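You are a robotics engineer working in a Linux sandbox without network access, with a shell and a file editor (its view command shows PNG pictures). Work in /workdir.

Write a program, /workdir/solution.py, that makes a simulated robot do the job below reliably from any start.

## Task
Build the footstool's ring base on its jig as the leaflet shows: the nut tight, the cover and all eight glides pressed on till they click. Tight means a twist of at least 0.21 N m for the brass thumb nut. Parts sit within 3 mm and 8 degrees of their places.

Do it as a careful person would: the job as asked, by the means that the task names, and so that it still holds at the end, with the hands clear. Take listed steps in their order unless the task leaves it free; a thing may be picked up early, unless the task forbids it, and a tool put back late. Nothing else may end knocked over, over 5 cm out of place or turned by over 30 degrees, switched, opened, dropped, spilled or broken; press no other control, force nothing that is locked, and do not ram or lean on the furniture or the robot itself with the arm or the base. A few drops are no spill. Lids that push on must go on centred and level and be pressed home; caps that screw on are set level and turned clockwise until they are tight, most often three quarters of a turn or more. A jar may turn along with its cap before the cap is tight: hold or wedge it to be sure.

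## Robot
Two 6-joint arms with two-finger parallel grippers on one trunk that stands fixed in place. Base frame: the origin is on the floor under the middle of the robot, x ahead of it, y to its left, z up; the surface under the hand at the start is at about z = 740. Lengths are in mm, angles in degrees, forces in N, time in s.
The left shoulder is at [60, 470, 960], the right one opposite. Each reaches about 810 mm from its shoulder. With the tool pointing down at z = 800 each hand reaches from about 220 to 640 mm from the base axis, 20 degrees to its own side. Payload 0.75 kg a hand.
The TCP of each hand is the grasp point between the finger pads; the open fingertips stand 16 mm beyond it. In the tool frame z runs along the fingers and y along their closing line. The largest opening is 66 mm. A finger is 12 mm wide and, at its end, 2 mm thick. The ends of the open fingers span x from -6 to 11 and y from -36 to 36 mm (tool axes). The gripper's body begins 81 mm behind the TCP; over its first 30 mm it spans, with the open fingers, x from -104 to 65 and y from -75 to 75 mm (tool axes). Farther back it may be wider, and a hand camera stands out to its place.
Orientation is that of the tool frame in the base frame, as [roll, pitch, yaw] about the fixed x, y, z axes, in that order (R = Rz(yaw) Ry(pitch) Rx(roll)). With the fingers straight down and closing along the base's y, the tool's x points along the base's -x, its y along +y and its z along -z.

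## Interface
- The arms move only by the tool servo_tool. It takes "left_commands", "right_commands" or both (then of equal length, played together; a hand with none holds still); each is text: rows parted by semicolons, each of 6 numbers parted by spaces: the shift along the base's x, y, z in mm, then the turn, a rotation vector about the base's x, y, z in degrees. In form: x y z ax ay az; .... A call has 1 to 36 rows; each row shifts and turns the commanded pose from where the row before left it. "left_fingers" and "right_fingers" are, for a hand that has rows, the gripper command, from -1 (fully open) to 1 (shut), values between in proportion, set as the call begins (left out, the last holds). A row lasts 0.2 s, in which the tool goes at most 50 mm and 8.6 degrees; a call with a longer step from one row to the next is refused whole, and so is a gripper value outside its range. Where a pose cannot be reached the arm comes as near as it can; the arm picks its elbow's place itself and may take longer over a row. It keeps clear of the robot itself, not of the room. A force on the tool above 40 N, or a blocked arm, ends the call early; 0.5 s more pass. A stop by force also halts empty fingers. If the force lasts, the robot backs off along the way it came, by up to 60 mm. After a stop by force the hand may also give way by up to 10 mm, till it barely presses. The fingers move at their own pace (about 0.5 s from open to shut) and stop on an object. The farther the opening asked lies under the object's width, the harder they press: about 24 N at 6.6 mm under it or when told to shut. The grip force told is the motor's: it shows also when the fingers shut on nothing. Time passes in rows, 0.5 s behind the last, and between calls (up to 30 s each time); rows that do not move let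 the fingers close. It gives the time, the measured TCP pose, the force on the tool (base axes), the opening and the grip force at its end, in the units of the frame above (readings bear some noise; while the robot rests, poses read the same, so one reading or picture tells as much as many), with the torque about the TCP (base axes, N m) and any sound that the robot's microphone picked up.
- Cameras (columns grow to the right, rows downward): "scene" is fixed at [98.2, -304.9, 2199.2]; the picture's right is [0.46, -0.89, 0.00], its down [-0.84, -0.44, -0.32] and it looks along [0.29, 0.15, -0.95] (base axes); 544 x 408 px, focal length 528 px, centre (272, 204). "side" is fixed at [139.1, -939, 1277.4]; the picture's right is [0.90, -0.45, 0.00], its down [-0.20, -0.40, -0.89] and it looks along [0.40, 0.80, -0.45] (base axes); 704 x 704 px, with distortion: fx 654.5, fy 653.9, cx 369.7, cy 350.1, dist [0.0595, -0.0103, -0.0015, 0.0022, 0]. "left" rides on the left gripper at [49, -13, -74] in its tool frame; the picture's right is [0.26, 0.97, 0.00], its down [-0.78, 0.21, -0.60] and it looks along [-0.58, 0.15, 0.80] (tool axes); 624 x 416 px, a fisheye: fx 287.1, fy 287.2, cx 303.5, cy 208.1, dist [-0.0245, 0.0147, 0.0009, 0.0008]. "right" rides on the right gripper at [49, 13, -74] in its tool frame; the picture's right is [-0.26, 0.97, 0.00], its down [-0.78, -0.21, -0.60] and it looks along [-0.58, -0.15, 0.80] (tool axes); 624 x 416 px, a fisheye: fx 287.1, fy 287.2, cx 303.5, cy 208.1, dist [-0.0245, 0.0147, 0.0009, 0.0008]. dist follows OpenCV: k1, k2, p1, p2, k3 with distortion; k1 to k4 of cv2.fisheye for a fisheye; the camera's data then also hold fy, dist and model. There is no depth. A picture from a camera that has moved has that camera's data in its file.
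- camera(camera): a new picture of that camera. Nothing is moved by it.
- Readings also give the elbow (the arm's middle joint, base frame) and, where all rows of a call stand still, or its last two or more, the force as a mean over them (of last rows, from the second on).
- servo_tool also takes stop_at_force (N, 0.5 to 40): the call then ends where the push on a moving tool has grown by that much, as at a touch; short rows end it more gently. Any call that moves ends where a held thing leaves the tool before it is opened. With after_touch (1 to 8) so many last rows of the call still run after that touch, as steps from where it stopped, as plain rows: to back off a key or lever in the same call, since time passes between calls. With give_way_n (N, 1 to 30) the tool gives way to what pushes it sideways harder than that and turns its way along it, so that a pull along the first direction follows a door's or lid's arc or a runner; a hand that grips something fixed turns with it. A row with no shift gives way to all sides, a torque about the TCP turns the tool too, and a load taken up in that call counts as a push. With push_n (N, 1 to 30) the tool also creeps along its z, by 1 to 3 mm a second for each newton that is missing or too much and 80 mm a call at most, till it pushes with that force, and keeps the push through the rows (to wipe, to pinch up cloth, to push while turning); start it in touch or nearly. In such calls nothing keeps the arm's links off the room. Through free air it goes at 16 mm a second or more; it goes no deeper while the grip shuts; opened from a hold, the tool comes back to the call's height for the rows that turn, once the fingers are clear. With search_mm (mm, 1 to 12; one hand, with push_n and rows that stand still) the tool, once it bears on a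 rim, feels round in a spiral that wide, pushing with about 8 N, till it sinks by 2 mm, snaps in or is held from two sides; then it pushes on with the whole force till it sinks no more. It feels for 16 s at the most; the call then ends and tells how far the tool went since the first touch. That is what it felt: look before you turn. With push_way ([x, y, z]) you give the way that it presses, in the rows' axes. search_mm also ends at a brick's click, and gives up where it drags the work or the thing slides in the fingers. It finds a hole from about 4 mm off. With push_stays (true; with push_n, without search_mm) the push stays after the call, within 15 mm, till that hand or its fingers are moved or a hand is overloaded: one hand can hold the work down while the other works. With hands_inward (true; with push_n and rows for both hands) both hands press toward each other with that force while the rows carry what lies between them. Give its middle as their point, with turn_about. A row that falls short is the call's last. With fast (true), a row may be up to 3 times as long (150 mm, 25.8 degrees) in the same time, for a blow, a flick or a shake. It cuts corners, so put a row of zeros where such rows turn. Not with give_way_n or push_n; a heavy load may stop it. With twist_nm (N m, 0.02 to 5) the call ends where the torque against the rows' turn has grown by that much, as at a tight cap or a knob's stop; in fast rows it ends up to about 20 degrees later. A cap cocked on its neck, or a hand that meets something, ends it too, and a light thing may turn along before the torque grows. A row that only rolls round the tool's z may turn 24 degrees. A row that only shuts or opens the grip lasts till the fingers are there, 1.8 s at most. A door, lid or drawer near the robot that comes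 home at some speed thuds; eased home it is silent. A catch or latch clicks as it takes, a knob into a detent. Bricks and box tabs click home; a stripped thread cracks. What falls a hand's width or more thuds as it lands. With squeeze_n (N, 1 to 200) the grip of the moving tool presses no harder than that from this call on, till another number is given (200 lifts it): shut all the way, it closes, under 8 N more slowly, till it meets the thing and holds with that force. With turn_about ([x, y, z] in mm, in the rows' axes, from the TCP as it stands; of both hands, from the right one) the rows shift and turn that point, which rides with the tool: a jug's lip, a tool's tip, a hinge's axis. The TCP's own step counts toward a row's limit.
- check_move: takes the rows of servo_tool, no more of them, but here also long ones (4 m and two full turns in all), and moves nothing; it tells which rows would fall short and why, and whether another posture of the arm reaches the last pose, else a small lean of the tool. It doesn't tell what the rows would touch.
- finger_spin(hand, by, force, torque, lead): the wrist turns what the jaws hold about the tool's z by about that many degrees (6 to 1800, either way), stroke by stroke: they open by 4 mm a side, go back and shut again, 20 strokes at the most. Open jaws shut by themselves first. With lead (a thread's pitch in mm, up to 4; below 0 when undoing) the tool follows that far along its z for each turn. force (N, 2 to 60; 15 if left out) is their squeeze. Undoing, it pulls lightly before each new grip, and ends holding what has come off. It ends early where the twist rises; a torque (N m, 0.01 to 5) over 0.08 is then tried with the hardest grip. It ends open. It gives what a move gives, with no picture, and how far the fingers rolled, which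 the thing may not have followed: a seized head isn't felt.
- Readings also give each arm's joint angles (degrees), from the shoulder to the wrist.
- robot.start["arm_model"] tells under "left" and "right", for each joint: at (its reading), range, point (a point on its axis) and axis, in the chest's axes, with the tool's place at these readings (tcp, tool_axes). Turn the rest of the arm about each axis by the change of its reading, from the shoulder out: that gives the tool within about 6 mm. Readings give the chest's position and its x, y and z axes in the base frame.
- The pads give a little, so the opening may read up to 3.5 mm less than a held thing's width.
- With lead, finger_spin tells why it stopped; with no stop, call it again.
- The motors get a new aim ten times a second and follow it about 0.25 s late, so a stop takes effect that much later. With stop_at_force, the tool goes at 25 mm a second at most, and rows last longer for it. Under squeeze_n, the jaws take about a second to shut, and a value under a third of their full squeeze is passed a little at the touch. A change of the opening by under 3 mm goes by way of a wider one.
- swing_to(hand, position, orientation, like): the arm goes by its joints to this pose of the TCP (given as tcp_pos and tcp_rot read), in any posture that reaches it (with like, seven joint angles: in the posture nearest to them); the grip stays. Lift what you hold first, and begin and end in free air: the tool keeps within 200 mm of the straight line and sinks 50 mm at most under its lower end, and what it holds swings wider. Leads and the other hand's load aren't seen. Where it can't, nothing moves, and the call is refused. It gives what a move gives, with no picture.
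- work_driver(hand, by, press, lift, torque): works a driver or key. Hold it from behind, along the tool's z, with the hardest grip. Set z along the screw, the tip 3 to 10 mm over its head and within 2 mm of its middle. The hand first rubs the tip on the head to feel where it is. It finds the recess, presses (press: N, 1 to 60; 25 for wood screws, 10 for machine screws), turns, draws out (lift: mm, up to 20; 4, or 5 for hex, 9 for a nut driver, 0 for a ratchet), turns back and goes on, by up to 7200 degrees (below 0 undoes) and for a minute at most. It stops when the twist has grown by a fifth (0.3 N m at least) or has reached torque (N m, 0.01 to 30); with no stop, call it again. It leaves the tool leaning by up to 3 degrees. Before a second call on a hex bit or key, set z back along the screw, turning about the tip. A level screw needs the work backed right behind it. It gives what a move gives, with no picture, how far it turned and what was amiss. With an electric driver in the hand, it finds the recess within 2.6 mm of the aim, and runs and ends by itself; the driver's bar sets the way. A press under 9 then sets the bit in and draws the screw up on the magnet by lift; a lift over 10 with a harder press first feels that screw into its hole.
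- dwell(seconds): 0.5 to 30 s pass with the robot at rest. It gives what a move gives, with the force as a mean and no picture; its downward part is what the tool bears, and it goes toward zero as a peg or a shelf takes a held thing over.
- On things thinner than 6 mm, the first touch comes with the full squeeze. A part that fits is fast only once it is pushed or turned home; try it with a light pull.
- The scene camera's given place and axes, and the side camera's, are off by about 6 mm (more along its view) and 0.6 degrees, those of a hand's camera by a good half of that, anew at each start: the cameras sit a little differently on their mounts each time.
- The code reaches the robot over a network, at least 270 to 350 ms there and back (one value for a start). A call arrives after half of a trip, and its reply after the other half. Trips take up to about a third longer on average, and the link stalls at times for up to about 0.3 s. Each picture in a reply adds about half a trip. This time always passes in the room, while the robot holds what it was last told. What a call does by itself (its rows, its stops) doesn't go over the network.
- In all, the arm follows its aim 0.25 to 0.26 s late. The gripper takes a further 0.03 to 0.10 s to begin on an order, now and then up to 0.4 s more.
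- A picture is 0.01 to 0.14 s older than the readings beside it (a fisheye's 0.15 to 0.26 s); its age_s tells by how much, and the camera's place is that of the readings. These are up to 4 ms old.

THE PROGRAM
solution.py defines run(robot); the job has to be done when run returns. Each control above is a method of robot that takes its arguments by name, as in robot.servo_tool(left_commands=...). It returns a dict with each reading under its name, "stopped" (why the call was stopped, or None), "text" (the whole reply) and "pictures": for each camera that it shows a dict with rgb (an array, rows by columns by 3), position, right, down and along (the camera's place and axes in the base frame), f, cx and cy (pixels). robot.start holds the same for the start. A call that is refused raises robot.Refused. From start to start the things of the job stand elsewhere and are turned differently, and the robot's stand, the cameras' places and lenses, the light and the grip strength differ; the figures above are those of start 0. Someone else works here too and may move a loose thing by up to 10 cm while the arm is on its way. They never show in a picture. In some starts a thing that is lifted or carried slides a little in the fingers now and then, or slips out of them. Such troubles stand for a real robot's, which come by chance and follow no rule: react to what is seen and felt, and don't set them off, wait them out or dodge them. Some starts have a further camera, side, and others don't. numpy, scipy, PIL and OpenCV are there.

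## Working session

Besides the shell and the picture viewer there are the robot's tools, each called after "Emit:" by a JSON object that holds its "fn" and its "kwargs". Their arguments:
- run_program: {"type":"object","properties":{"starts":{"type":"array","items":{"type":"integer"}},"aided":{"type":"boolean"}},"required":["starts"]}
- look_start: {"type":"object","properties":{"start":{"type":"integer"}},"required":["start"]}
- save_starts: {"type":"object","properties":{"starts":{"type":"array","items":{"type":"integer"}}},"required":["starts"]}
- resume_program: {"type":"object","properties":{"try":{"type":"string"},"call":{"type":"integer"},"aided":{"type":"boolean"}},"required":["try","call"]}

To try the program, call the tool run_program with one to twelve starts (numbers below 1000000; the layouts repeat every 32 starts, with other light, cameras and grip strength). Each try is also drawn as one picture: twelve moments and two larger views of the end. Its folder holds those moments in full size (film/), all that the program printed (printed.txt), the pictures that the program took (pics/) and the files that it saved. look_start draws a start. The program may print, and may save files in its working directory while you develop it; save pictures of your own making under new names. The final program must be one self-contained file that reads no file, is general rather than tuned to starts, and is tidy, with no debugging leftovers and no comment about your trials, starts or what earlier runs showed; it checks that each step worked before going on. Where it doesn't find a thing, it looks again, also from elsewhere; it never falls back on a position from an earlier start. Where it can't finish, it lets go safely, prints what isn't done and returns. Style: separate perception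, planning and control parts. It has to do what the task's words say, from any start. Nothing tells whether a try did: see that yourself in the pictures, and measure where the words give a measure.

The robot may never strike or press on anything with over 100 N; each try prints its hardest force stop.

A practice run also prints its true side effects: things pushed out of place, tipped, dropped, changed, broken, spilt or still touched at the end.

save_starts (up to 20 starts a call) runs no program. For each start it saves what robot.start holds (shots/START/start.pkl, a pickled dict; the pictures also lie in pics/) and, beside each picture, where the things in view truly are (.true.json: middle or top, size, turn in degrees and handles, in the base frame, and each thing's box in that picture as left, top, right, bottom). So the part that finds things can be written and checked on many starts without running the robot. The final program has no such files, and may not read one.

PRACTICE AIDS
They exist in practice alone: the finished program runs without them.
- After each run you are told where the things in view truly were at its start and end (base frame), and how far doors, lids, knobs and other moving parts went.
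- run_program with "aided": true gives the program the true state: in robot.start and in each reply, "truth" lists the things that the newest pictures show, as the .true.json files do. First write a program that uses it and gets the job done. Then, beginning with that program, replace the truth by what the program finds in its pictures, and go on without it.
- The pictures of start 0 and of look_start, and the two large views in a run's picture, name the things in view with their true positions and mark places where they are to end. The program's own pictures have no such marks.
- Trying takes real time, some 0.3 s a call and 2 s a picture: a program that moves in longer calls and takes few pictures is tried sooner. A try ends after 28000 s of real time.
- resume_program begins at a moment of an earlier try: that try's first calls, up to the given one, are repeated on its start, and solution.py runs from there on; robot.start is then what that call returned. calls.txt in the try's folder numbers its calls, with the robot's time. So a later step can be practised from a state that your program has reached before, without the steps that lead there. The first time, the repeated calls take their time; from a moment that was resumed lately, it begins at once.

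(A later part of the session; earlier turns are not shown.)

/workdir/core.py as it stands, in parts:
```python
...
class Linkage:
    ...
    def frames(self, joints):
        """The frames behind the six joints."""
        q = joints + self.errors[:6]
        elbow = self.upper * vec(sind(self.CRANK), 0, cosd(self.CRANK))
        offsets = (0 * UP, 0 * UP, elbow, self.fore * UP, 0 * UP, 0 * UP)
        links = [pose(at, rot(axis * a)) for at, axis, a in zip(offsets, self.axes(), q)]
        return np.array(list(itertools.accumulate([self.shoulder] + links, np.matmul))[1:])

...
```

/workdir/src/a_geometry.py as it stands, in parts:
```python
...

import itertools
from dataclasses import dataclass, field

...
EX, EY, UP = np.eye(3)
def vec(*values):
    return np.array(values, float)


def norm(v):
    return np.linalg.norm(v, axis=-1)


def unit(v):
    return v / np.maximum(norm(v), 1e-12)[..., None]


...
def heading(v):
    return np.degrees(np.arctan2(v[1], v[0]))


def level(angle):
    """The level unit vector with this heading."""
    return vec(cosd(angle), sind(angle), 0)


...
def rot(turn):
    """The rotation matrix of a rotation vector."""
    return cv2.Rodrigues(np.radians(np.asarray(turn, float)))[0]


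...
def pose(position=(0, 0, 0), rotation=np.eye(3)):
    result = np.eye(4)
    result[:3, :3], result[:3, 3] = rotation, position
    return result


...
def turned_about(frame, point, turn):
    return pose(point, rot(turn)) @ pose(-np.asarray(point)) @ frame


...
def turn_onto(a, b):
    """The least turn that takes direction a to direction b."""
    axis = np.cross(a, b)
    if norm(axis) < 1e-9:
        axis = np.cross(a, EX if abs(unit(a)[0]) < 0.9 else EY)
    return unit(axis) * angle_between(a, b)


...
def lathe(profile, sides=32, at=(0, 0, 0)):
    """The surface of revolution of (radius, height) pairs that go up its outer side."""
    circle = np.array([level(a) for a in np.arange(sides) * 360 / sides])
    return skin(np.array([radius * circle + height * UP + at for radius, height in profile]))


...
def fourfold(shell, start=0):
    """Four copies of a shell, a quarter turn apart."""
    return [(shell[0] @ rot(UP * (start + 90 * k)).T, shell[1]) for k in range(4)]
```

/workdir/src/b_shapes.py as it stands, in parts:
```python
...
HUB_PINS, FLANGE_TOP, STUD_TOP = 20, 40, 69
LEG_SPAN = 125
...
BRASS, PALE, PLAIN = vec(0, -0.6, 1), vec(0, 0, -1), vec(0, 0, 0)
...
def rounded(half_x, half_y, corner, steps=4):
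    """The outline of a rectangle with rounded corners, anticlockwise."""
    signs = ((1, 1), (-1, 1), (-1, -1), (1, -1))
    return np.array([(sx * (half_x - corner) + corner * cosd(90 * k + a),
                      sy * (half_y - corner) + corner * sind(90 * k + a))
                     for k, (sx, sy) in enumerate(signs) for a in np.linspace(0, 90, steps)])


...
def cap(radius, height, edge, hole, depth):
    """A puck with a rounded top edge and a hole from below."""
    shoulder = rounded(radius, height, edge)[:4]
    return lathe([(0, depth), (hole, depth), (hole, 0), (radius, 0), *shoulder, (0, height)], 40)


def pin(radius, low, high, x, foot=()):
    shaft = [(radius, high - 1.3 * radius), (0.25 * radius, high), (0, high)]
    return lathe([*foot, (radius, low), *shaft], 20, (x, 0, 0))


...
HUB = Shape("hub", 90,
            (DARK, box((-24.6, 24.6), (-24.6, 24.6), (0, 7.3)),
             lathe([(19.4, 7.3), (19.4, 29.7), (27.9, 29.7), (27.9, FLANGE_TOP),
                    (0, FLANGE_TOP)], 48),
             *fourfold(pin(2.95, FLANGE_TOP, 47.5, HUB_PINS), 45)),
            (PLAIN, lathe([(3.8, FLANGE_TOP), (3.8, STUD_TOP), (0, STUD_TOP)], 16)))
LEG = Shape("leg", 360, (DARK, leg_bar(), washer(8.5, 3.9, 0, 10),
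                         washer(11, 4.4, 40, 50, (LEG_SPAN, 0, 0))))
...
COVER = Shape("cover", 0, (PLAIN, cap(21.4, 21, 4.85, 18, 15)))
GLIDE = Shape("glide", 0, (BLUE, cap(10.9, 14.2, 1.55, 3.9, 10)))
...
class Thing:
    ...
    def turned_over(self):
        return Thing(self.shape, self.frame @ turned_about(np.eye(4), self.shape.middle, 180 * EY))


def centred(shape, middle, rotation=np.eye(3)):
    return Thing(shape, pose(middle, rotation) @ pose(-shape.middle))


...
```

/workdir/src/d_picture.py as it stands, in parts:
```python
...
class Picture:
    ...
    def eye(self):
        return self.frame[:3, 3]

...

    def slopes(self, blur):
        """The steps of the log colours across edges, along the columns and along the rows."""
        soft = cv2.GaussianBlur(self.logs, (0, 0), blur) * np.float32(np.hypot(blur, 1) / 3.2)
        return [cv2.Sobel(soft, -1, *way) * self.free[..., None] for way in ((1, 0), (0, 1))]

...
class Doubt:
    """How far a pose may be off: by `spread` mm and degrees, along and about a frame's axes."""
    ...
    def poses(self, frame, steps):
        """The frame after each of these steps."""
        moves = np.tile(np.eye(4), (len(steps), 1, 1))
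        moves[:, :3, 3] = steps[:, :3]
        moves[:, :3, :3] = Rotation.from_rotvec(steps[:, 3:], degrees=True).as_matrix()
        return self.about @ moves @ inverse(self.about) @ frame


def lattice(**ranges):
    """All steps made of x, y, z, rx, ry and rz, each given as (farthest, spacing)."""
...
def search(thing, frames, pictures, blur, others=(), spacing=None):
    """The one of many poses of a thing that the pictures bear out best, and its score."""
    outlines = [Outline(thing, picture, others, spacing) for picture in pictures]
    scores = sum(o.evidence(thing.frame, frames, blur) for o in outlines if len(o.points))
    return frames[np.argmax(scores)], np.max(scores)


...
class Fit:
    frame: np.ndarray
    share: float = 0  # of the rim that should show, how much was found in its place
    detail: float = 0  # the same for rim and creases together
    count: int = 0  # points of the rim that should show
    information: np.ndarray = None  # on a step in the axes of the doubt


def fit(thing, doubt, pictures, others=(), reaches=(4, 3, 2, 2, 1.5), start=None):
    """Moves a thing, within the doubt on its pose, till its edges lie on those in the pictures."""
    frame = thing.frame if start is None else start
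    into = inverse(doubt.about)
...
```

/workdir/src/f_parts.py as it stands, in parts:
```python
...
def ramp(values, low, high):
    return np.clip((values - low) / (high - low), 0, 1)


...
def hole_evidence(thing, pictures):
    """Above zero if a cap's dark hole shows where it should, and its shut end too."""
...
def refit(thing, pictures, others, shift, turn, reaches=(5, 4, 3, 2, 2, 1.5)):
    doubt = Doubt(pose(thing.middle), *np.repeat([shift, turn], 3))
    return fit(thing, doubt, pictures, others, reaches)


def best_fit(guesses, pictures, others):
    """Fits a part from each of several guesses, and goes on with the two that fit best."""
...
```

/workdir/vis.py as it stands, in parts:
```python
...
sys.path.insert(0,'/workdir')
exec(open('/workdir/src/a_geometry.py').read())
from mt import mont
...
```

```bash
cd /workdir && cat src/e_calibration.py src/f_parts.py src/h_views.py
```

```text
# ======================================================================================
# Perception: the cameras' mounts, the arms' errors and the fixtures
# ======================================================================================

@dataclass
class Shot:
    """A hand camera's picture, with the arm's readings when it was taken."""
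    side: str
    joints: np.ndarray
    opening: float
    picture: Picture

    def block_roots(self, mount, margin):
        self.picture.frame = mount
        for corners in finger_roots(self.opening):
            self.picture.block(np.array(list(itertools.product(*corners))), margin)

    def develop(self, mount, linkage):
        """The picture with the fingers blocked out and the camera in its true place."""
        self.block_roots(mount, 4)
        for mirror in (1, -1):
            self.picture.block(finger_loops(self.opening).reshape(-1, 3) * (1, mirror, 1), 3)
        self.picture.frame = linkage.tool(self.joints) @ mount
        return self.picture


def find_mount(shots):
    """The pose of a hand's camera in the tool frame, from how it sees the open fingers."""
    told = inverse(Linkage(shots[0].side).tool(shots[0].joints)) @ shots[0].picture.frame
    for shot in shots:
        shot.block_roots(told, 16)
    pictures = [shot.picture for shot in shots]
    fingers = Thing(fingers_shape(np.median([shot.opening for shot in shots])), np.eye(4))
    doubt = Doubt(told, 2.5, 2.5, 2.5, 0.3, 0.3, 0.3)
    guesses = doubt.poses(fingers.frame, lattice(x=(8, 1), y=(8, 1), z=(6, 2)))
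    start, _ = search(fingers, guesses, pictures[:3], 2.5)
    return inverse(fit(fingers, doubt, pictures, start=start).frame) @ told


def on_table(frame, shift, turn):
    """The doubt on a thing that stands on something level."""
    return Doubt(pose(frame[:3, 3]), shift, shift, 0.01, 0.01, 0.01, turn)


def search_table(shape, near, pictures, farthest, spacing, yaws, blur, others=()):
    """The pose on the table, around a place, that the pictures bear out best."""
    found = []
    for yaw in yaws:
        thing = Thing(shape, pose(vec(*near[:2], TABLE), rot(UP * yaw)))
        steps = lattice(x=(farthest, spacing), y=(farthest, spacing))
        guesses = on_table(thing.frame, 1, 1).poses(thing.frame, steps)
        found.append(search(thing, guesses, pictures, blur, others))
    return max(found, key=lambda pair: pair[1])[0]


def find_jig(pictures):
    """Roughly where the jig stands, from pictures that overlook the bench."""
    ring = search_table(RING, vec(520, 0), pictures, 380, 6, [0], 1.5)
    return search_table(JIG, ring[:3, 3], pictures, 6, 3, range(-45, 45, 2), 1.2)


def find_fixture(shape, near, pictures, others):
    """Where the tray or the rack stands, or None."""
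    pictures = sorted(pictures, key=lambda picture: norm(picture.eye - near))[:4]
    frame = search_table(shape, near, pictures, 120, 8, range(-12, 13, 6), 3.5, others)
    found = fit(Thing(shape, frame), on_table(frame, 10, 5), pictures, others, (8, 6, 4, 3, 2, 2))
    return Thing(shape, found.frame) if found.share > 0.3 else None


def sight_jig(picture, jig, farthest, others=()):
    """Fits the jig in a picture whose camera may be turned by up to `farthest` degrees."""
    thing = Thing(JIG, jig)
    doubt = Doubt(picture.frame, *np.repeat([3 * farthest, farthest / 2], 3))
    steps = lattice(rx=(farthest, 0.9), ry=(farthest, 0.9), rz=(farthest / 2, 2.5))
    start, _ = search(thing, doubt.poses(jig, steps), [picture], 3, others, 0.04)
    return fit(thing, doubt, [picture], others, (12, 10, 8, 6, 5, 4, 3, 2, 2, 1.5), start)


class Calibration:
    """Finds the errors of both arms, and the jig's pose, from how their cameras see the jig."""

    SIDES = ("left", "right")
    UNMODELLED = np.repeat([0.3, 0.08], 3)

    def __init__(self, mounts, jig):
        self.mounts, self.rough_jig = mounts, jig
        self.spread = np.r_[Linkage.SPREAD, Linkage.SPREAD, 20, 20, 2]
        self.state, self.sightings = np.zeros(len(self.spread)), []
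        self.linkages, self.jig = self.unpack(self.state)

    def unpack(self, state):
        values = state * self.spread
        linkages = {side: Linkage(side, errors)
                    for side, errors in zip(self.SIDES, np.split(values[:-3], 2))}
        x, y, yaw = values[-3:]
        return linkages, nudged(self.rough_jig, vec(x, y, 0, 0, 0, yaw))

    def misfits(self, state):
        linkages, jig = self.unpack(state)
        rows = [state]
        for shot, seen, weight in self.sightings:
            camera = linkages[shot.side].tool(shot.joints) @ self.mounts[shot.side]
            rows.append(weight @ step_between(np.eye(4), inverse(camera) @ jig @ inverse(seen)))
        return np.concatenate(rows)

    def add(self, shot, farthest):
        picture = shot.develop(self.mounts[shot.side], self.linkages[shot.side])
        found = sight_jig(picture, self.jig, farthest)
        if found.share < 0.55 or found.count < 100:
            return False
        scatter = np.linalg.inv(found.information + 1e-4 * np.eye(6))
        weight = np.linalg.inv(np.linalg.cholesky(scatter + np.diag(self.UNMODELLED ** 2)))
        self.sightings.append((shot, inverse(picture.frame) @ found.frame, weight))
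        self.state = least_squares(self.misfits, self.state, loss="soft_l1", f_scale=2.5,
                                   ftol=1e-4, max_nfev=12).x
        self.linkages, self.jig = self.unpack(self.state)
        return True

    def learn(self, shots):
        """Takes in all shots. Tells whether each arm has seen the jig often enough."""
        missed = [shot for shot in shots if not self.add(shot, 10 if self.count(shot.side) < 2 else 4)]
        for shot in missed:
            self.add(shot, 2)
        return min(map(self.count, self.SIDES)) >= 4

    def count(self, side):
        return sum(shot.side == side for shot, _, _ in self.sightings)
# ======================================================================================
# Perception: finding the parts
# ======================================================================================

def ramp(values, low, high):
    return np.clip((values - low) / (high - low), 0, 1)


def colour_maps(picture, white):
    """How brown, how blue and how brassy each pixel is, if the bench has the colour `white`."""
    red, green, blue = np.moveaxis(cv2.GaussianBlur(picture.logs, (0, 0), 0.8) - white, -1, 0)
    warmth = red - blue
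    tinge = green - (red + blue) / 2 - 0.13 * warmth
    return np.dstack([ramp(-tinge, 0.025, 0.055) * ramp(warmth, 0, 0.07) * ramp(-green, 0, 0.2),
                      ramp(-warmth, 0.05, 0.11) * ramp(-red, 0.08, 0.18),
                      ramp(tinge, 0.05, 0.1) * ramp(warmth, 0.3, 0.6)]).astype(np.float32)


def best_pictures(pictures, point, others, count):
    """The pictures that show a point from nearest by."""
    around = point + np.array([15 * level(angle) for angle in range(0, 360, 90)])
    rated = []
    for picture in pictures:
        if picture.shows(picture.pixels(around)).sum() > 1:
            clear = picture.shows(picture.pixels(around)) & ~hidden(around, picture.eye, others)
            rated.append((norm(picture.eye - point) * (2 - clear.mean()), picture))
    return [picture for _, picture in sorted(rated, key=lambda pair: pair[0])[:count]]


def hole_evidence(thing, pictures):
    """Above zero if a cap's dark hole shows where it should, and its shut end too."""
    total, shape = 0, thing.shape
    circle = np.array([level(angle) for angle in range(0, 360, 45)])
    rim = 7.5 if shape is GLIDE else 19.5
    for picture in pictures:
        rise = unit(picture.eye - thing.middle) @ thing.frame[:3, 2]
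        points = np.array([1.2 * circle, rim * circle]) + UP * shape.height * (rise > 0)
        pixels = picture.pixels(apply(thing.frame, points))
        if abs(rise) > 0.25 and picture.shows(pixels).mean(1).min() > 0.6:
            middle, around = np.median(sample(picture.logs, pixels).mean(-1), 1)
            total -= rise * np.clip(around - middle - 0.13, -0.15, 0.3)
    return total


def refit(thing, pictures, others, shift, turn, reaches=(5, 4, 3, 2, 2, 1.5)):
    doubt = Doubt(pose(thing.middle), *np.repeat([shift, turn], 3))
    return fit(thing, doubt, pictures, others, reaches)


def best_fit(guesses, pictures, others):
    """Fits a part from each of several guesses, and goes on with the two that fit best."""
    shape = guesses[0].shape
    fits = [refit(guess, pictures[:3], others, 8, 12, (9, 7, 5, 4, 3, 2)) for guess in guesses]
    fits = sorted(fits, key=lambda found: -found.share - found.detail)[:2]
    fits = [refit(Thing(shape, found.frame), pictures, others, 3, 8, (3, 2, 2, 1.5, 1.5))
            for found in fits]
    return max(fits, key=lambda found: found.share + found.detail)


def identify(shape, spot, pictures, others):
    """The fit of a part near a spot, in whatever way it lies. A leg's spot is its two ends."""
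    if shape is LEG:
        chord = vec(LEG_SPAN, 0, 40)
        turns = [rot(unit(way) * roll) @ rot(turn_onto(level(heading(way)), way))
                 @ rot(UP * heading(way)) @ rot(turn_onto(chord, EX))
                 for way in (spot[1] - spot[0], spot[0] - spot[1]) for roll in range(0, 360, 60)]
        found = best_fit([centred(LEG, spot.mean(0), turn) for turn in turns], pictures, others)
        leg = Thing(LEG, found.frame)
        return best_fit([leg, leg.turned_over()], pictures, others)
    spins = range(0, 90, 15) if shape is HUB else [0]
    middle = spot + UP * shape.height / 2
    found = best_fit([centred(shape, middle, rot(UP * spin)) for spin in spins], pictures, others)
    if found.share < 0.75 or tilt_of(found.frame) > 15:
        turns = [rot(level(yaw) * tilt) for tilt in (45, 90) for yaw in range(0, 360, 45)]
        middle = spot + UP * min(shape.radius, shape.height)
        lying = best_fit([centred(shape, middle, turn) for turn in turns], pictures, others)
        if lying.share + lying.detail > found.share + found.detail + 0.08:
            found = lying
    thing = Thing(shape, found.frame)
    leaning_down = -0.03 * found.frame[2, 2]
    if shape in (GLIDE, COVER):
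        leaning_down -= hole_evidence(thing, pictures)
    if shape is not HUB and leaning_down > 0:
        found = refit(thing.turned_over(), pictures, others, 2, 4, (2, 1.5))
    return found


class Finder:
    """Seeks parts in a set of pictures, laid over each other as seen from above."""

    CELL = 2.5
    LAYERS = np.arange(6, 70, 7.0)

    def __init__(self, pictures, home, fixed):
        self.pictures, self.fixed = pictures, fixed
        x, y = np.mgrid[-230:440:self.CELL, -560:640:self.CELL]
        self.ground = apply(home, np.dstack([x, y, 0 * x])).astype(np.float32)
        self.open = bench_margin(home, self.ground) > 0
        self.votes = np.zeros((len(self.LAYERS), *x.shape, 3), np.float32)
        self.rounds = np.zeros((2, *x.shape), np.float32)
        weights, round_weights = np.zeros_like(self.votes[..., :1]), np.zeros_like(self.rounds)
        for picture in pictures:
            nearness = (300 / np.maximum(norm(self.ground - picture.eye), 300)) ** 5
            cells = nearness > 0.06
            usable = picture.free & ~picture.covered([t for t in fixed if t.shape is not RACK], TABLE + 28)
            maps = np.dstack([colour_maps(picture, picture.white) * usable[..., None], usable])
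            for k, height in enumerate(self.LAYERS):
                seen = sample(maps, picture.pixels(self.ground[cells] + UP * height))
                self.votes[k][cells] += seen[:, :3] * nearness[cells, None]
                weights[k][cells] += seen[:, 3:] * nearness[cells, None]
            for k, (radius, height) in enumerate(((DISC.radius, 17), (COVER.radius - 1, 22))):
                score, share = self.roundness(picture, usable, radius, height)
                self.rounds[k] += score * nearness
                round_weights[k] += share * nearness
        self.votes /= weights + 0.03
        self.rounds /= round_weights + 0.15

    def roundness(self, picture, usable, radius, height):
        """How well a level circle round each cell lies on edges, and how much of it shows."""
        pixels = picture.pixels(self.ground + UP * height)
        view = sample(cv2.GaussianBlur(picture.logs, (0, 0), 0.8), pixels)
        shown = cv2.erode(sample(usable, pixels, cv2.INTER_NEAREST), None).astype(np.float32)
        a, b = cv2.Sobel(view, -1, 0, 1), cv2.Sobel(view, -1, 1, 0)
        scale = shown / ((a * a + b * b).sum(-1) + 0.15)
        u, v = np.mgrid[-15:16, -15:16] * self.CELL
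        band = np.exp(-0.5 * ((np.hypot(u, v) - radius) / 1.8) ** 2)
        band, doubled = band / band.sum(), 2 * np.arctan2(v, u)
        score = (cv2.filter2D((a * a - b * b).sum(-1) * scale, -1, band * np.cos(doubled))
                 + cv2.filter2D(2 * (a * b).sum(-1) * scale, -1, band * np.sin(doubled)))
        return cv2.dilate(score, None), cv2.filter2D(shown, -1, band)

    def close(self, points, radius):
        """Takes the cells around some points out of the search."""
        for point in np.atleast_2d(points):
            self.open &= norm(self.ground[..., :2] - point[:2].astype(np.float32)) > radius

    def take_out(self, thing):
        if thing.shape is LEG:
            spine = [(x, 0, leg_height(x)) for x in range(0, 126, 12)]
            self.close(apply(thing.frame, spine), 17)
        else:
            self.close(thing.middle, thing.shape.extent + 3)

    def round_spot(self, shape):
        if shape in (DISC, COVER):
            score = self.rounds[int(shape is COVER)] * 2
        else:
            channel, layers = {HUB: (0, 6), GLIDE: (1, 3), NUT: (2, 3)}[shape]
            seen = np.sort(self.votes[:layers, ..., channel], 0)[layers // 2:].mean(0) * self.open
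            size = 0.6 * shape.radius / self.CELL
            score = 1.6 * (cv2.GaussianBlur(seen, (0, 0), size) - cv2.GaussianBlur(seen, (0, 0), 3 * size))
        cell = np.unravel_index((score * self.open).argmax(), score.shape)
        return self.ground[cell] + UP * (12 if shape is DISC else 5), score[cell] * self.open[cell]

    def leg_spot(self):
        brown = self.votes[..., 0] ** 2 * self.open
        u, v = np.mgrid[-36:37, -36:37] * self.CELL
        best = (-1, None, None)
        for angle in range(0, 180, 5):
            along, across = u * cosd(angle) + v * sind(angle), v * cosd(angle) - u * sind(angle)
            bar = np.exp(-0.5 * (across / 6) ** 2) * ramp(-np.abs(along), -80, -64)
            score = cv2.filter2D(brown.max(0), -1, bar / bar.sum())
            if score.max() > best[0]:
                best = score.max(), np.unravel_index(score.argmax(), score.shape), angle
        score, cell, angle = best
        ends = []
        for way in (-55, 55):
            end = cell + level(angle)[:2] * way / self.CELL
            i, j = np.clip(end.round().astype(int), 5, np.array(self.open.shape) - 6)
            column = brown[:, i - 5:i + 6, j - 5:j + 6].sum((1, 2)) ** 4 + 1e-9
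            ends.append(self.ground[i, j] + UP * (column @ self.LAYERS) / column.sum())
        return np.array(ends), 1.4 * score

    def find(self, wanted, known):
        """Up to the wanted number of parts of each shape, besides those that are known."""
        found = []
        for thing in known:
            self.take_out(thing)
        for shape in (HUB, GLIDE, NUT, LEG, DISC, COVER):
            count, misses = 0, 0
            while count < wanted.get(shape, 0) and misses < 4:
                spot, score = self.leg_spot() if shape is LEG else self.round_spot(shape)
                if score < 0.25:
                    break
                middle, others = np.atleast_2d(spot).mean(0), self.fixed + known + found
                pictures = best_pictures(self.pictures, middle + 8 * UP, others, 5)
                result = identify(shape, spot, pictures, others)
                if result.share > 0.5:
                    found.append(Thing(shape, result.frame))
                    found[-1].dbg = (score, result.share, result.detail)
                    self.take_out(found[-1])
                    count += 1
                else:
                    print('  miss', shape.name, middle, round(score, 2), round(result.share, 2))
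                    self.close(middle, 25 if shape in (LEG, HUB) else 10)
                    misses += 1
        return found


def bench_colour(picture, home, things):
    """The log colour of the bare bench in a picture, or None if too little of it shows."""
    x, y = np.mgrid[-200:440:16, -540:640:16]
    points = apply(home, np.c_[x.ravel(), y.ravel(), 0 * x.ravel()])
    points = points[(bench_margin(home, points) > 10) & (norm(points - picture.eye) < 600)]
    pixels = picture.pixels(points)
    bare = sample(picture.free & ~picture.covered(things), pixels, cv2.INTER_NEAREST) > 0
    return np.median(sample(picture.logs, pixels[bare]), 0) if bare.sum() > 30 else None
# ======================================================================================
# Planning: where to look from
# ======================================================================================

PARKED = vec(0, -8, 112, 0, 76, 0)
SIGHT_LINE = vec(49, 0, -74), vec(-0.33, 0, 0.944)  # through the clear part of a hand's picture

# Each view: the point looked at (ahead of the jig's middle and toward the arm's own side),
# the camera's distance from it, and the tool's pitch, sideways lean and spin.
SURVEY = [(-140, 400, 330, 0, 12, 0), (40, 430, 380, 0, 18, 20), (190, 380, 350, 15, 12, 25),
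          (150, 220, 370, 10, 0, -10), (0, 260, 320, 0, -10, 35), (-160, 220, 340, -12, 0, 0),
          (-170, 10, 360, 0, 10, -35), (-30, 50, 400, 22, -12, 0), (-60, 110, 330, 0, 20, 60)]


def view_joints(linkage, point, distance, pitch=0, lean=0, spin=0):
    """Joint angles from which the hand's camera sees a point, pitched more if need be."""
    yaw = linkage.outward(point)
    for more in (0, 8, 16, 24, 32, 40, 48, -10, -20):
        turn = rot(level(yaw) * lean * linkage.sign)
        turn = turn @ pointing(point, yaw, pitch + more, -spin * linkage.sign)[:3, :3]
        slant = max(-(turn @ SIGHT_LINE[1])[2] / SIGHT_LINE[1][2], 0.6)
        tool = pose(point, turn) @ pose(-SIGHT_LINE[0] - distance / slant * SIGHT_LINE[1])
        joints = linkage.joints(tool)
        if linkage.allows(joints) and joints[4] > 25 and joints[2] > 35:
            return joints
    return None
```

```bash
cd /workdir && cat src/m_arm.py build.py dv.py det.py d_survey.py cal.py pr.sh
```

```text
# ======================================================================================
# Control: one arm
# ======================================================================================

class Arm:
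    """Moves one arm along joint paths, leading each joint by the slack of its friction."""

    SLACK = vec(0.3, 0.75, 0.4, 0.12, 0.15, 0.22)
    GIVE = vec(0.73, 0.225, 0.2, 0.6, 0.48, 3.0)  # degrees for each N m
    MAX_ROWS = 36

    def __init__(self, robot, side):
        self.robot, self.side = robot, side
        self.nominal = self.linkage = Linkage(side)
        self.take(robot.start)
        self.forget_aim()
        self.slack, self.free = self.SLACK.copy(), False

    def take(self, reply):
        self.reply = reply
        turn = Rotation.from_euler("xyz", self.reading("tcp_rot"), degrees=True)
        self.q = self.nominal.joints(pose(self.reading("tcp_pos"), turn.as_matrix()))

    def reading(self, name):
        return np.array(self.reply[f"{self.side}_{name}"], float)

    @property
    def tool(self):
        return self.linkage.tool(self.q)

    @property
    def width(self):
        return float(self.reading("width"))

    def send(self, aims, opening=None, **options):
        """Plays commanded poses, one a row. Tells whether all of them were played."""
        if opening is not None:
            options[f"{self.side}_fingers"] = float(np.clip(1 - opening / 33, -1, 1))
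        rows = []
        for start, end in zip([self.aim] + aims, aims):
            step = step_between(start, end)
            count = int(max(norm(step[:3]) / 49, norm(step[3:]) / 8.5)) + 1
            rows += [np.round(step / count, 3)] * count
        for first in range(0, len(rows), self.MAX_ROWS):
            part = rows[first:first + self.MAX_ROWS]
            text = ";".join(" ".join(f"{value:.3f}" for value in row) for row in part)
            self.take(self.robot.servo_tool(**{f"{self.side}_commands": text}, **options))
            if self.reply["stopped"] or any("out of reach" in key for key in self.reply):
                self.forget_aim()
                return False
            for row in part:
                self.aim = nudged(self.aim, row)
        return True

    @property
    def flipped(self):
        return self.reading("joint angles")[5] < 0

    def unflip(self, joints):
        """Takes a wrist that has turned over back to these joint angles."""
        goal = self.nominal.tool(joints)
        angles = Rotation.from_matrix(goal[:3, :3]).as_euler("xyz", degrees=True)
        self.take(self.robot.swing_to(
            hand=self.side, position=goal[:3, 3].tolist(), orientation=angles.tolist(),
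            like=np.insert(joints, 2, 0).tolist()))
        self.forget_aim()

    def forget_aim(self):
        self.aim = self.nominal.tool(self.q)
        self.sense, self.run = np.zeros(6), np.zeros(6)

    def lead(self, path, least=0.06):
        """The joint commands under which the joints themselves run along this path."""
        command, rest, commands = self.nominal.joints(self.aim), self.q, []
        for q in path:
            moves = np.abs(q - rest) > least
            sense = np.where(moves, np.sign(q - rest), self.sense)
            self.run = self.run * (sense == self.sense) + moves * np.abs(q - rest)
            self.sense, rest = sense, np.where(moves, q, rest)
            command = np.where(moves, q + sense * self.slack, command)
            commands.append(command)
        return commands

    def follow(self, path, rest=1, free=True, **options):
        """Runs along a joint path; `free` says that the tool ends in free air."""
        before = self.sense * (self.run > 1) * self.free
        aims = [self.nominal.tool(q) for q in self.lead(path)]
        done = self.send(aims + aims[-1:] * rest, **options)
        self.free = done and free and rest > 0
        if self.free:
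            self.learn_lag((before * self.sense < 0) & (self.run > 1))
        return done

    def learn_lag(self, turned_back):
        """Splits how far each joint trails into its slack and an error of the aim."""
        surprise = self.nominal.joints(self.aim) - self.q - self.sense * self.slack
        growth = 0.15 * turned_back * np.clip(self.sense * surprise, -0.5, 0.5)
        self.slack = np.clip(self.slack + growth, 0.4 * self.SLACK, 2 * self.SLACK)
        self.aim = self.nominal.tool(self.q + self.sense * self.slack)

    def line(self, goal, pace=25, start=None):
        """The joint path on which the tool goes straight, `pace` mm a row."""
        start = self.tool if start is None else start
        step = step_between(start, goal)
        count = int(max(norm(step[:3]) / pace, norm(step[3:]) / 7)) + 1
        tools = [nudged(start, step * (k + 1) / count) for k in range(count)]
        return list(self.linkage.joints(np.array(tools)))

    def swing(self, goal, start=None):
        """The joint path on which all joints turn evenly to the joint angles `goal`."""
        start = self.q if start is None else start
        tools = [self.linkage.tool(q) for q in np.linspace(start, goal, 6)]
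        steps = np.array([step_between(a, b) for a, b in zip(tools, tools[1:])])
        count = int(5 * max(norm(steps[:, :3]).max() / 42, norm(steps[:, 3:]).max() / 8)) + 1
        return list(np.linspace(start, goal, count + 1)[1:])

    def settle(self, goal, within=0.5, tries=5):
        """Brings the tool to a pose nearby, correcting till it is there."""
        for _ in range(tries):
            miss = step_between(self.tool, goal)
            if norm(miss[:3] * (1, 1, 0.5)) < within and norm(miss[3:]) < within:
                break
            if not self.follow(self.line(goal), rest=1):
                return False
        return True

    def fingers(self, opening, rows=2, **options):
        return self.send([self.aim] * rows, opening, **options)

    def pressing(self, joints, point, force):
        """The commanded pose that, with the arm held at `joints`, exerts just this force."""
        torques = np.degrees(self.linkage.jacobian(joints, point)[:3].T @ force) / 1000
        beyond = self.GIVE * torques
        return self.nominal.tool(joints + beyond + np.clip(beyond, -self.slack, self.slack))
import glob,sys
def text(): return ''.join(open(f).read().rstrip('\n')+'\n\n\n' for f in sorted(glob.glob('/workdir/src/[a-z]_*.py'))).rstrip('\n')+'\n'
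if __name__=='__main__':
    open('/workdir/core.py','w').write(text())
    if len(sys.argv)>1: open('/workdir/solution.py','w').write(text()+('' if sys.argv[1]=='final' else '\n\n'+open(sys.argv[1]).read()))
import sys,pickle,time,glob,json
sys.path.insert(0,'/workdir')
import build;open('/workdir/core.py','w').write(build.text())
from core import *
from mt import mont
np.set_printoptions(precision=1,suppress=True,linewidth=220)
NAMES={'stool leg':LEG,'stool hub':HUB,'clamp disc':DISC,'brass thumb nut':NUT,'hub cover':COVER,'ring glide':GLIDE}
def survey(s):
    d=pickle.load(open(sorted(glob.glob(f'/workdir/runs/*_start{s}/survey.pkl'))[-1],'rb'))
    shots=[Shot(h,q,w,Picture(p)) for h,q,w,p,t in d['shots']]
    T={}
    for *_,t in d['shots']:
        for x in t or []:
            if x['name'] in NAMES:T[(x['name'],tuple(x['centre']))]=x
    T=list(T.values());J=[vec(*t['centre'])+(-83,355,-19) for t in T if t['name']=='clamp disc'][0]
    return d,shots,T,J
def calibrated(s):
    d,shots,T,J=survey(s);mounts,errs,jig=pickle.load(open(f'/workdir/v/cal_{s}.pkl','rb'))
    return d,[x.develop(mounts[x.side],Linkage(x.side,errs[x.side])) for x in shots],T,J,jig
def show(p,things=(),box=None,k=1,gamma=.8,others=(),mask=False):
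    im=p.rgb.copy()
    if mask:im[p.free==0]=im[p.free==0]//2+np.uint8([60,0,60])
    if box is None:box=(0,0,im.shape[1],im.shape[0])
    x0,y0,x1,y1=box;M=np.array([[k,0,(-x0+.5)*k-.5],[0,k,(-y0+.5)*k-.5]])
    im=cv2.warpAffine(im,M,(int((x1-x0)*k),int((y1-y0)*k)),flags=cv2.INTER_CUBIC);im=(255*(im/255.)**gamma).astype(np.uint8)
    for t in things:
        o=Outline(t,p,[x for x in others if x is not t])
        if len(o.points)<2:continue
        _,_,off,cl=o.measure(t.frame,2);uv=o.project(t.frame)[1]
        for u,g in zip((uv-[x0,y0]+.5)*k-.5,(np.abs(off)<.8)&(cl>.2)):cv2.circle(im,tuple(np.round(u*8).astype(int)),6,(0,255,0) if g else (255,0,255),-1,cv2.LINE_AA,3)
    return im
def crop(p,t,size=240,things=None,**k):
    c=p.pixels(t.middle);r=max(1.35*t.shape.extent*p.focal[0]/norm(t.middle-p.eye),12)
    return show(p,[t] if things is None else things,(c[0]-r,c[1]-r,c[0]+r,c[1]+r),size/2/r,**k)
from dv import *
def bench(s):
    d,P,T,J,jig=calibrated(s);j=Thing(JIG,jig);F=[j]+[find_fixture(sh,apply(jig,near),P,[j]) for sh,near in((TRAY,(-15,-305,0)),(RACK,(-25,300,0)))]
    for p in P:p.white=bench_colour(p,jig,F)
    return P,T,J,jig,F
if __name__=='__main__':
  for s in map(int,sys.argv[1:]):
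    P,T,J,jig,F=bench(s);t0=time.time();f=Finder(P,jig,F);t1=time.time();L=f.find(PARTS,[]);E=[]
    for x in L:
        c=apply(inverse(jig),x.middle)+J;t=min([t for t in T if NAMES[t['name']] is x.shape],key=lambda t:norm(t['centre']-c));e=c-t['centre'];dt=tilt_of(x.frame)-t['tilt']
        dy=wrap(heading(x.frame[:3,0])-t['yaw'],x.shape.period) if x.shape.period else 0;E.append(np.r_[e,dt,dy,x.dbg])
        if norm(e)>2.5 or abs(dt)>7 or abs(dy)>3:print('  BAD',x.shape.name,t['centre'],t['tilt'],e,round(dt),round(dy),np.round(x.dbg,2).tolist())
    E=np.array(E);print(s,len(L),len(T),'med',np.median(E[:,:3],0),'min',E[:,5:].min(0).round(2).tolist(),round(t1-t0,1),round(time.time()-t1,1))
    pickle.dump(([(t.shape.name,t.frame) for t in F],[(t.shape.name,t.frame) for t in L]),open(f'v/det_{s}.pkl','wb'))
import pickle
def run(robot):
    data={'start':robot.start,'shots':[]}
    arms={s:Arm(robot,s) for s in('left','right')}
    for a in arms.values():a.follow(a.swing(PARKED),opening=66)
    r=robot.camera(camera='scene');data['scene']=r
    jig=find_jig([Picture(r['pictures']['scene'])]);print(jig[:2,3].round(),heading(jig[:3,0]).round(),end=' ')
    for a in arms.values():
        for x,y,*v in SURVEY:
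            q=view_joints(a.linkage,jig[:3,3]+vec(x,-y*a.linkage.sign,10),*v)
            if q is None:print('none',x,y);continue
            if not a.follow(a.swing(q)):print('stop',a.reply['text'][-300:])
            r=robot.camera(camera=a.side);data['shots'].append((a.side,a.q,a.width,r['pictures'][a.side],r.get('truth')))
        a.follow(a.swing(PARKED));print(a.slack.round(2),end=' ')
    pickle.dump(data,open('survey.pkl','wb'))
from dv import *
for s in map(int,sys.argv[1:]):
    t0=time.time();d,shots,T,J=survey(s)
    jig=find_jig([Picture(d['scene']['pictures']['scene'])])
    mounts={h:find_mount([x for x in shots if x.side==h]) for h in('left','right')};t1=time.time()
    C=Calibration(mounts,jig);ok=C.learn(shots);m=C.misfits(C.state)
    print(s,ok,m[41:].std().round(2),end='; ')
    pickle.dump((mounts,{h:k.errors for h,k in C.linkages.items()},C.jig),open(f'v/cal_{s}.pkl','wb'))
d=$(ls -d /workdir/runs/* | tail -1); echo $d; head -c -${1:-1900} $d/printed.txt | cut -c1-220
```

View /workdir/start0/pics/000_side.png

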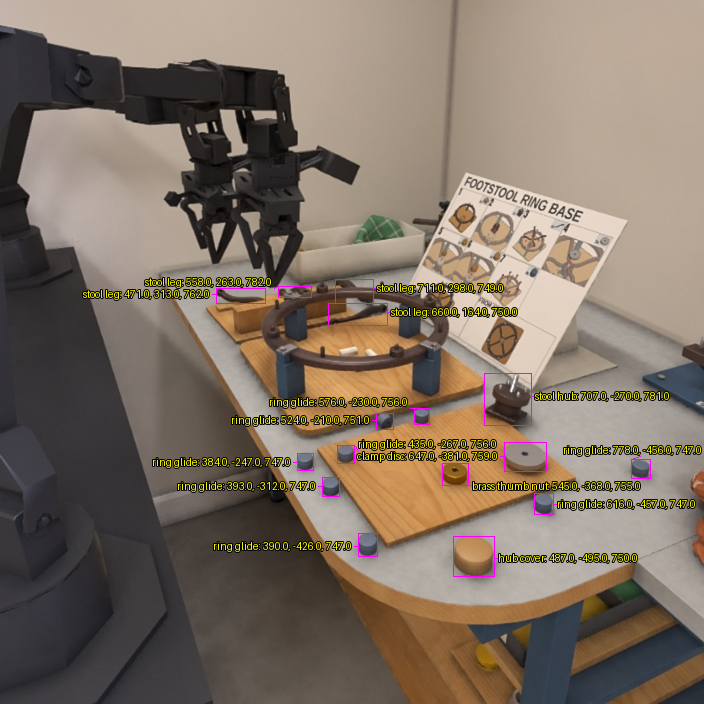

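```bash
cd /workdir && grep -v '^CAL' xlib.py | cut -c1-260 | head -120; ls runs | tr '\n' ' '; ls o1 o2 | tr '\n' ' '
```

```text
import sys,pickle,time
sys.path.insert(0,'/workdir')
for f in('a_geometry','c_linkage','m_arm'):exec(open(f'/workdir/src/{f}.py').read())
np.set_printoptions(precision=2,suppress=True,linewidth=200)
class Log:
    def __init__(s,robot): s.r=robot;s.start=robot.start;s.log=[];s.last=robot.start;s.tag='';s.Refused=robot.Refused;s.keys=set(robot.start);s.n=0;s.bad=0
    def __getattr__(s,name):
        def f(**k):
            r=getattr(s.r,name)(**k);s.n+=1
            if name=='camera':s.log.append(('pic',k['camera'],s.tag,r['pictures'][k['camera']],{a:b for a,b in s.last.items() if a not in('pictures','truth')},r.get('truth')))
            else:
                s.last=r;s.log.append(('move',k,None,r))
                new={a:b for a,b in r.items() if a not in s.keys and 'mean force' not in a and 'allow' not in a and a not in('truth','stops so far')}
                if new or r['stopped']:print('   !!',s.n,str(new)[:230]);s.bad=s.bad+('heard' not in new);assert s.bad<3
            return r
        return f
    def save(s):pickle.dump(s.log,open('log.pkl','wb'))
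def setup(robot):
    global R
    R=Log(robot);A=[]
    for h in('left','right'):
        a=Arm(R,h);x=np.array(CAL[h]);c=vec(49,13*a.nominal.sign,-74);x[13:16]+=c-rot(x[16:19])@c;a.linkage=Linkage(h,x);A.append(a)
    return R,*A
def st(a,tag,goal=None):
    print(R.n,tag,a.side[0],a.tool[:3,3].round(1),'' if goal is None else step_between(goal,a.tool).round(1),'F',a.reply.get(a.side+'_mean force',a.reading('contact_force')),a.reading('ft_torque'),'w',a.width,a.reading('finger_force'))
def look(c,tag='',name=None,near=None):
    R.tag=tag;r=R.camera(camera=c)
    if name:
        L=[t for t in r['truth'] if name in t['name']]
        if not L:print('  not seen',name);return
        t=min(L,key=lambda t:norm(np.array(t['centre'])-near)) if near is not None else L[0]
        print('  ',tag,name,t['centre'],'yaw',t['yaw'],'tilt',t['tilt']);return t
def hop(a,goal,z=900,opening=None):
    up=shifted(a.tool,UP*max(0,z-a.tool[2,3]))
    while not np.isfinite(a.linkage.joints(up)).all():up=shifted(up,-3*level(a.linkage.outward(up[:3,3])))
    dn=shifted(goal,UP*max(0,z-goal[2,3]))
    p=a.line(up,35);p+=a.swing(a.linkage.joints(dn),p[-1]);p+=a.line(goal,30,dn)
    assert np.isfinite(p).all(),p
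    a.follow(p,opening=opening)
def down(a,goal,pace=8,free=True):a.follow(a.line(goal,pace),free=free)
def press(a,F,pt=(3,0,10),n=4):
    q=a.q;p=apply(a.tool,pt)
    a.send([a.pressing(q,p,-UP*F*(k+1)/n) for k in range(n)]+[a.pressing(q,p,-UP*F)]*3);st(a,f'press{F}')
def relax(a):a.send([a.nominal.tool(a.q)]*2);a.sense[:]=0
def tip(p,yaw,pitch=0,spin=0,d=10): return pointing(p,yaw,pitch,spin)@pose((-3,0,-d))
def pick(a,T,op,z=860):
    hop(a,shifted(T,UP*35),z,op);a.settle(shifted(T,UP*35));down(a,T);st(a,'down',T);a.fingers(0,4);st(a,'shut',T);down(a,shifted(T,UP*40),15);st(a,'lift')
def put(a,T,op,z=860):
    hop(a,shifted(T,UP*25),z);a.settle(shifted(T,UP*25));down(a,shifted(T,-UP),5,False);st(a,'put',T);a.fingers(op,3);down(a,shifted(T,UP*40),15)
J=vec(464,74,0)
def warm(l,r):
    for a,p in((r,vec(400,-300,900)),(l,vec(330,300,900))):
        q=a.linkage.joints(pointing(p,a.linkage.outward(p)));a.unflip(q) if a.flipped else hop(a,a.linkage.tool(q),930)
        for s in(3,0,3,0):a.follow(a.swing(q+s))
def legto(l,L,ang,G,lean=0):
    T=L@G;pick(l,T,40,880);c0=apply(L,(63.7,0,25));print('was',c0.round(),heading(L[:3,0]),tilt_of(L));look('left','leg','leg',c0+UP*40)
    goal=pose(J+level(ang)*20+UP*795,rot(UP*ang));c=apply(goal,(63.7,0,25));T=goal@G
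    hop(l,shifted(T,UP*25),925);l.settle(shifted(T,UP*25));st(l,'hover',T);t=look('left','leg hover','leg',c+UP*25)
    T=turned_about(shifted(l.tool,(c-t['centre'])),c,-UP*wrap(t['yaw']-ang));T=turned_about(T,apply(goal,(0,0,3)),goal[:3,:3]@unit(vec(125,0,42))*lean);l.settle(shifted(T,UP*25),tries=5);st(l,'hover',T);look('side','leg hover','leg',c+UP*25)
    for z in(12,4,-1):down(l,shifted(T,z*UP),3,False);st(l,'in',T)
    press(l,5);look('left','leg in','leg',c);relax(l);l.fingers(35,3);down(l,shifted(T,UP*50),15);look('left','leg free','leg',c)
def roundto(r,name,p,g,pitch,op,hov,d=11,yaw=None,Fs=(5,)):
    T=tip(p,r.linkage.outward(p),pitch,0,d);pick(r,T,op,900);look(r.side,'held',name,p+UP*40)
    T=tip(g,r.linkage.outward(g) if yaw is None else yaw,pitch,0,d)
    hop(r,shifted(T,UP*(hov+5)),915);r.settle(shifted(T,UP*(hov+5)));st(r,'hover',T);t=look(r.side,'hover',name,g)
    T=shifted(r.tool,g-t['centre']);r.settle(shifted(T,UP*hov),tries=6);st(r,'hover',T)
    down(r,T,3,False);st(r,'in',T);look(r.side,'in',name,g)
    for F in Fs:press(r,F,n=1)
    look(r.side,'pressed',name,g);return T
def roll(a,to,pace,**k):
    q=a.nominal.joints(a.aim);n=int(abs(to-q[5])/pace)+1
    return a.send([a.nominal.tool(np.r_[q[:5],v]) for v in np.linspace(q[5],to,n+1)[1:]]+[a.nominal.tool(np.r_[q[:5],to])]*2,**k)
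003_start2 004_start0 005_start0 006_start5 007_start5 008_start5 009_start5 010_start5 011_start5 012_start5 013_start5 014_start5 015_start5 016_start5 017_start5 018_start5 019_start0 019_start1 019_start15 019_start18 019_start19 019_start2 019_start26 019_start4 019_start7 019_start8 o1 o2 
```

```bash
cd /workdir && python3 - <<'E'
import re
def sub(f,a,b):
    s=open(f).read();assert a in s,(f,a);open(f,'w').write(s.replace(a,b))
sub('src/a_geometry.py','import itertools\n','import functools\nimport itertools\n')
sub('src/d_picture.py','    def slopes(self, blur):','    @functools.lru_cache(maxsize=6)\n    def slopes(self, blur):')
sub('src/b_shapes.py','rounded(radius, height, edge)[:4]','rounded(radius, height, edge, 3)[:3]')
sub('src/b_shapes.py','''                    (0, FLANGE_TOP)], 48),
             *fourfold(pin(2.95, FLANGE_TOP, 47.5, HUB_PINS), 45)),
            (PLAIN, lathe([(3.8, FLANGE_TOP), (3.8, STUD_TOP), (0, STUD_TOP)], 16)))''','''                    (0, FLANGE_TOP)], 48)),
            (PLAIN, lathe([(3.8, FLANGE_TOP), (3.8, STUD_TOP), (0, STUD_TOP)], 16),
             *fourfold(pin(2.95, FLANGE_TOP, 47.5, HUB_PINS), 45)))''')
sub('src/d_picture.py','''    return frames[np.argmax(scores)], np.max(scores)''','''    count = sum(len(o.points) for o in outlines)
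    return frames[np.argmax(scores)], np.max(scores) / (count + 10)''')
s=open('src/f_parts.py').read()
i=s.index('def best_fit');j=s.index('class Finder')
s=s[:i]+'''def best_fit(guesses, pictures, others, farthest=9):
    """Slides each guess at a part to where it suits the pictures, and fits the best few."""
    shape = guesses[0].shape
    steps = lattice(x=(farthest, 3), y=(farthest, 3), z=(6, 3))
    blur = round(float(np.clip(500 / norm(pictures[0].eye - guesses[0].middle), 1, 4)))
    slid = [search(guess, Doubt(pose(guess.middle)).poses(guess.frame, steps), pictures[:3], blur,
                   others) for guess in guesses]
    fits = [refit(Thing(shape, frame), pictures[:3], others, 5, 15, (5, 4, 3, 3, 2))
            for frame, _ in sorted(slid, key=lambda pair: -pair[1])[:5]]
    fits = [refit(Thing(shape, found.frame), pictures, others, 3, 8, (3, 2, 2, 1.5, 1.5))
            for found in sorted(fits, key=lambda found: -found.merit)[:2]]
    return max(fits, key=lambda found: found.merit)


def attitudes(tilts, spins=(0,), ways=8):
    """Rotations by each spin about z, then by each tilt toward several sides."""
    return [rot(level(yaw) * tilt) @ rot(UP * spin) for tilt in tilts for spin in spins
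            for yaw in np.arange(ways if tilt else 1) * 360 / ways]


def identify(shape, spot, pictures, others):
    """The fit of a part near a spot, in whatever way it lies. A leg's spot is its two ends."""
    if shape is LEG:
        chord = vec(LEG_SPAN, 0, 40)
        turns = [rot(unit(way) * roll) @ rot(turn_onto(level(heading(way)), way))
                 @ rot(UP * heading(way)) @ rot(turn_onto(chord, EX))
                 for way in (spot[1] - spot[0], spot[0] - spot[1]) for roll in range(0, 360, 45)]
        found = best_fit([centred(LEG, spot.mean(0), turn) for turn in turns], pictures, others, 12)
        leg = Thing(LEG, found.frame)
        rolled = [Thing(LEG, leg.frame @ turned_about(np.eye(4), LEG.middle, unit(chord) * roll))
                  for roll in (-30, 0, 30)]
        return best_fit(rolled + [leg.turned_over() for leg in rolled], pictures, others, 6)
    if shape is HUB:
        rounds = attitudes((0, 12), range(0, 90, 18), 6), attitudes((88,), (0, 30, 60), 16)
    else:
        rounds = attitudes((0, 25, 55, 90)),
    found = Fit(None)
    for turns in rounds:
        if found.share < 0.6:
            guesses = [centred(shape, spot + UP * shape.height / 2, turn) for turn in turns]
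            found = max(found, best_fit(guesses, pictures, others), key=lambda found: found.merit)
    if shape is HUB or found.frame is None:
        return found
    thing = Thing(shape, found.frame)
    leaning_down = -0.03 * found.frame[2, 2]
    if shape in (GLIDE, COVER):
        leaning_down -= hole_evidence(thing, pictures)
    if leaning_down > 0:
        found = refit(thing.turned_over(), pictures, others, 2, 4, (2, 1.5))
    return found


'''+s[j:]
s=s.replace("ramp(warmth, 0, 0.07) * ramp(-green, 0, 0.2),","ramp(warmth, 0, 0.07) * ramp(-green, 0, 0.2)\n                      * ramp(-warmth, -0.6, -0.45),")
open('src/f_parts.py','w').write(s)
sub('src/d_picture.py','''    information: np.ndarray = None  # on a step in the axes of the doubt
''','''    information: np.ndarray = None  # on a step in the axes of the doubt

    @property
    def merit(self):
        return self.share + self.detail
''')
E
(python3 det.py 0 1 2 4 7 > o1.txt 2>&1 &) ; python3 det.py 8 15 18 19 26; sleep 5; cat o1.txt
```

```text
8 16 16 med [ 0.1 -0.5  0.3] min [0.85, 0.72, 0.75] 2.9 9.4
  miss thumb nut [612.6 568.6 745. ] 0.67 0.25
  miss thumb nut [612.6 541.1 745. ] 0.64 0.18
  miss thumb nut [612.6 513.6 745. ] 0.62 0.29
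15 16 16 med [-0.3 -0.3  0.5] min [0.59, 0.7, 0.69] 3.1 9.3
18 16 16 med [-0.1 -0.5  0.2] min [0.84, 0.68, 0.67] 2.8 9.5
  BAD leg [331.0, 260.0, 750.0] 90 [-1.   5.5 -0.3] 4 6 [0.86, 0.5, 0.49]
19 16 16 med [-0.2 -0.3  0.7] min [0.85, 0.5, 0.49] 3.1 9.2
  miss hub [ 660.7 -244.8  745. ] 0.99 0.42
  miss hub [449.4 366.5 745. ] 0.49 0.26
  miss hub [434.  304.1 745. ] 0.5 0.32
  miss hub [529.3 353.6 745. ] 0.51 0.27
  miss leg [ 726.6 -503.9  757.1] 0.43 0.42
  miss leg [761.6 -90.4 784. ] 0.41 0.29
  miss leg [ 655.7 -252.2  777.6] 0.4 0.33
  BAD glide [384.0, -414.0, 747.0] 180 [ 0.4 -0.6  1.4] -30 0 [0.97, 0.63, 0.54]
  BAD leg [623.0, 401.0, 757.0] 95 [-3.3  2.  -3.1] -6 0 [0.92, 0.55, 0.55]
26 15 16 med [-0.1 -0.4 -0.1] min [0.38, 0.55, 0.54] 3.0 15.4
  BAD glide [390.0, -426.0, 747.0] 0 [-0.8 -0.5  0.8] 10 0 [0.99, 0.79, 0.75]
0 16 16 med [-0.3 -0.6  0.4] min [0.84, 0.62, 0.63] 3.0 10.0
  BAD glide [451.0, -273.0, 756.0] 0 [ 0.  -1.1 -0.4] 72 0 [0.81, 0.67, 0.56]
  BAD thumb nut [606.0, -123.0, 754.0] 35 [ 0.6 -0.7 -6.9] -20 0 [0.72, 0.59, 0.63]
  BAD leg [697.0, 393.0, 749.0] 19 [-2.2  0.3  4.1] 1 1 [1.23, 0.54, 0.52]
  BAD leg [401.0, 366.0, 753.0] 15 [-0.2  1.5 -2.2] 0 1 [1.11, 0.67, 0.65]
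1 16 16 med [ 0.  -0.3 -0.3] min [0.72, 0.54, 0.52] 3.0 8.5
  miss leg [457.4 353.7 764.5] 1.11 0.45
  miss leg [457.4 353.7 764.5] 0.73 0.45
  miss leg [457.4 353.7 764.5] 0.73 0.45
  miss leg [457.4 353.7 764.5] 0.73 0.45
  BAD leg [299.0, 388.0, 752.0] 14 [ 4.6 -1.6  1.7] 2 3 [1.11, 0.58, 0.55]
2 15 16 med [-0.3 -0.6  0.5] min [0.63, 0.58, 0.55] 2.6 11.1
  miss thumb nut [613.  566.8 745. ] 0.62 0.23
  miss thumb nut [612.8 536.8 745. ] 0.6 0.28
  miss thumb nut [615.1 509.3 745. ] 0.58 0.31
  BAD glide [556.0, -153.0, 752.0] 138 [ 0.  -0.3  0.9] -86 0 [0.93, 0.68, 0.59]
4 16 16 med [-0.2 -0.3  0.5] min [0.56, 0.67, 0.59] 2.8 11.0
  BAD leg [457.0, 331.0, 782.0] 0 [-0.3  3.  -0.3] 1 0 [1.2, 0.72, 0.68]
  BAD leg [349.0, 367.0, 754.0] 89 [-8.5  3.6  1.9] -2 176 [0.95, 0.55, 0.55]
7 16 16 med [ 0.1 -0.7 -0.2] min [0.79, 0.55, 0.55] 2.8 8.7
```

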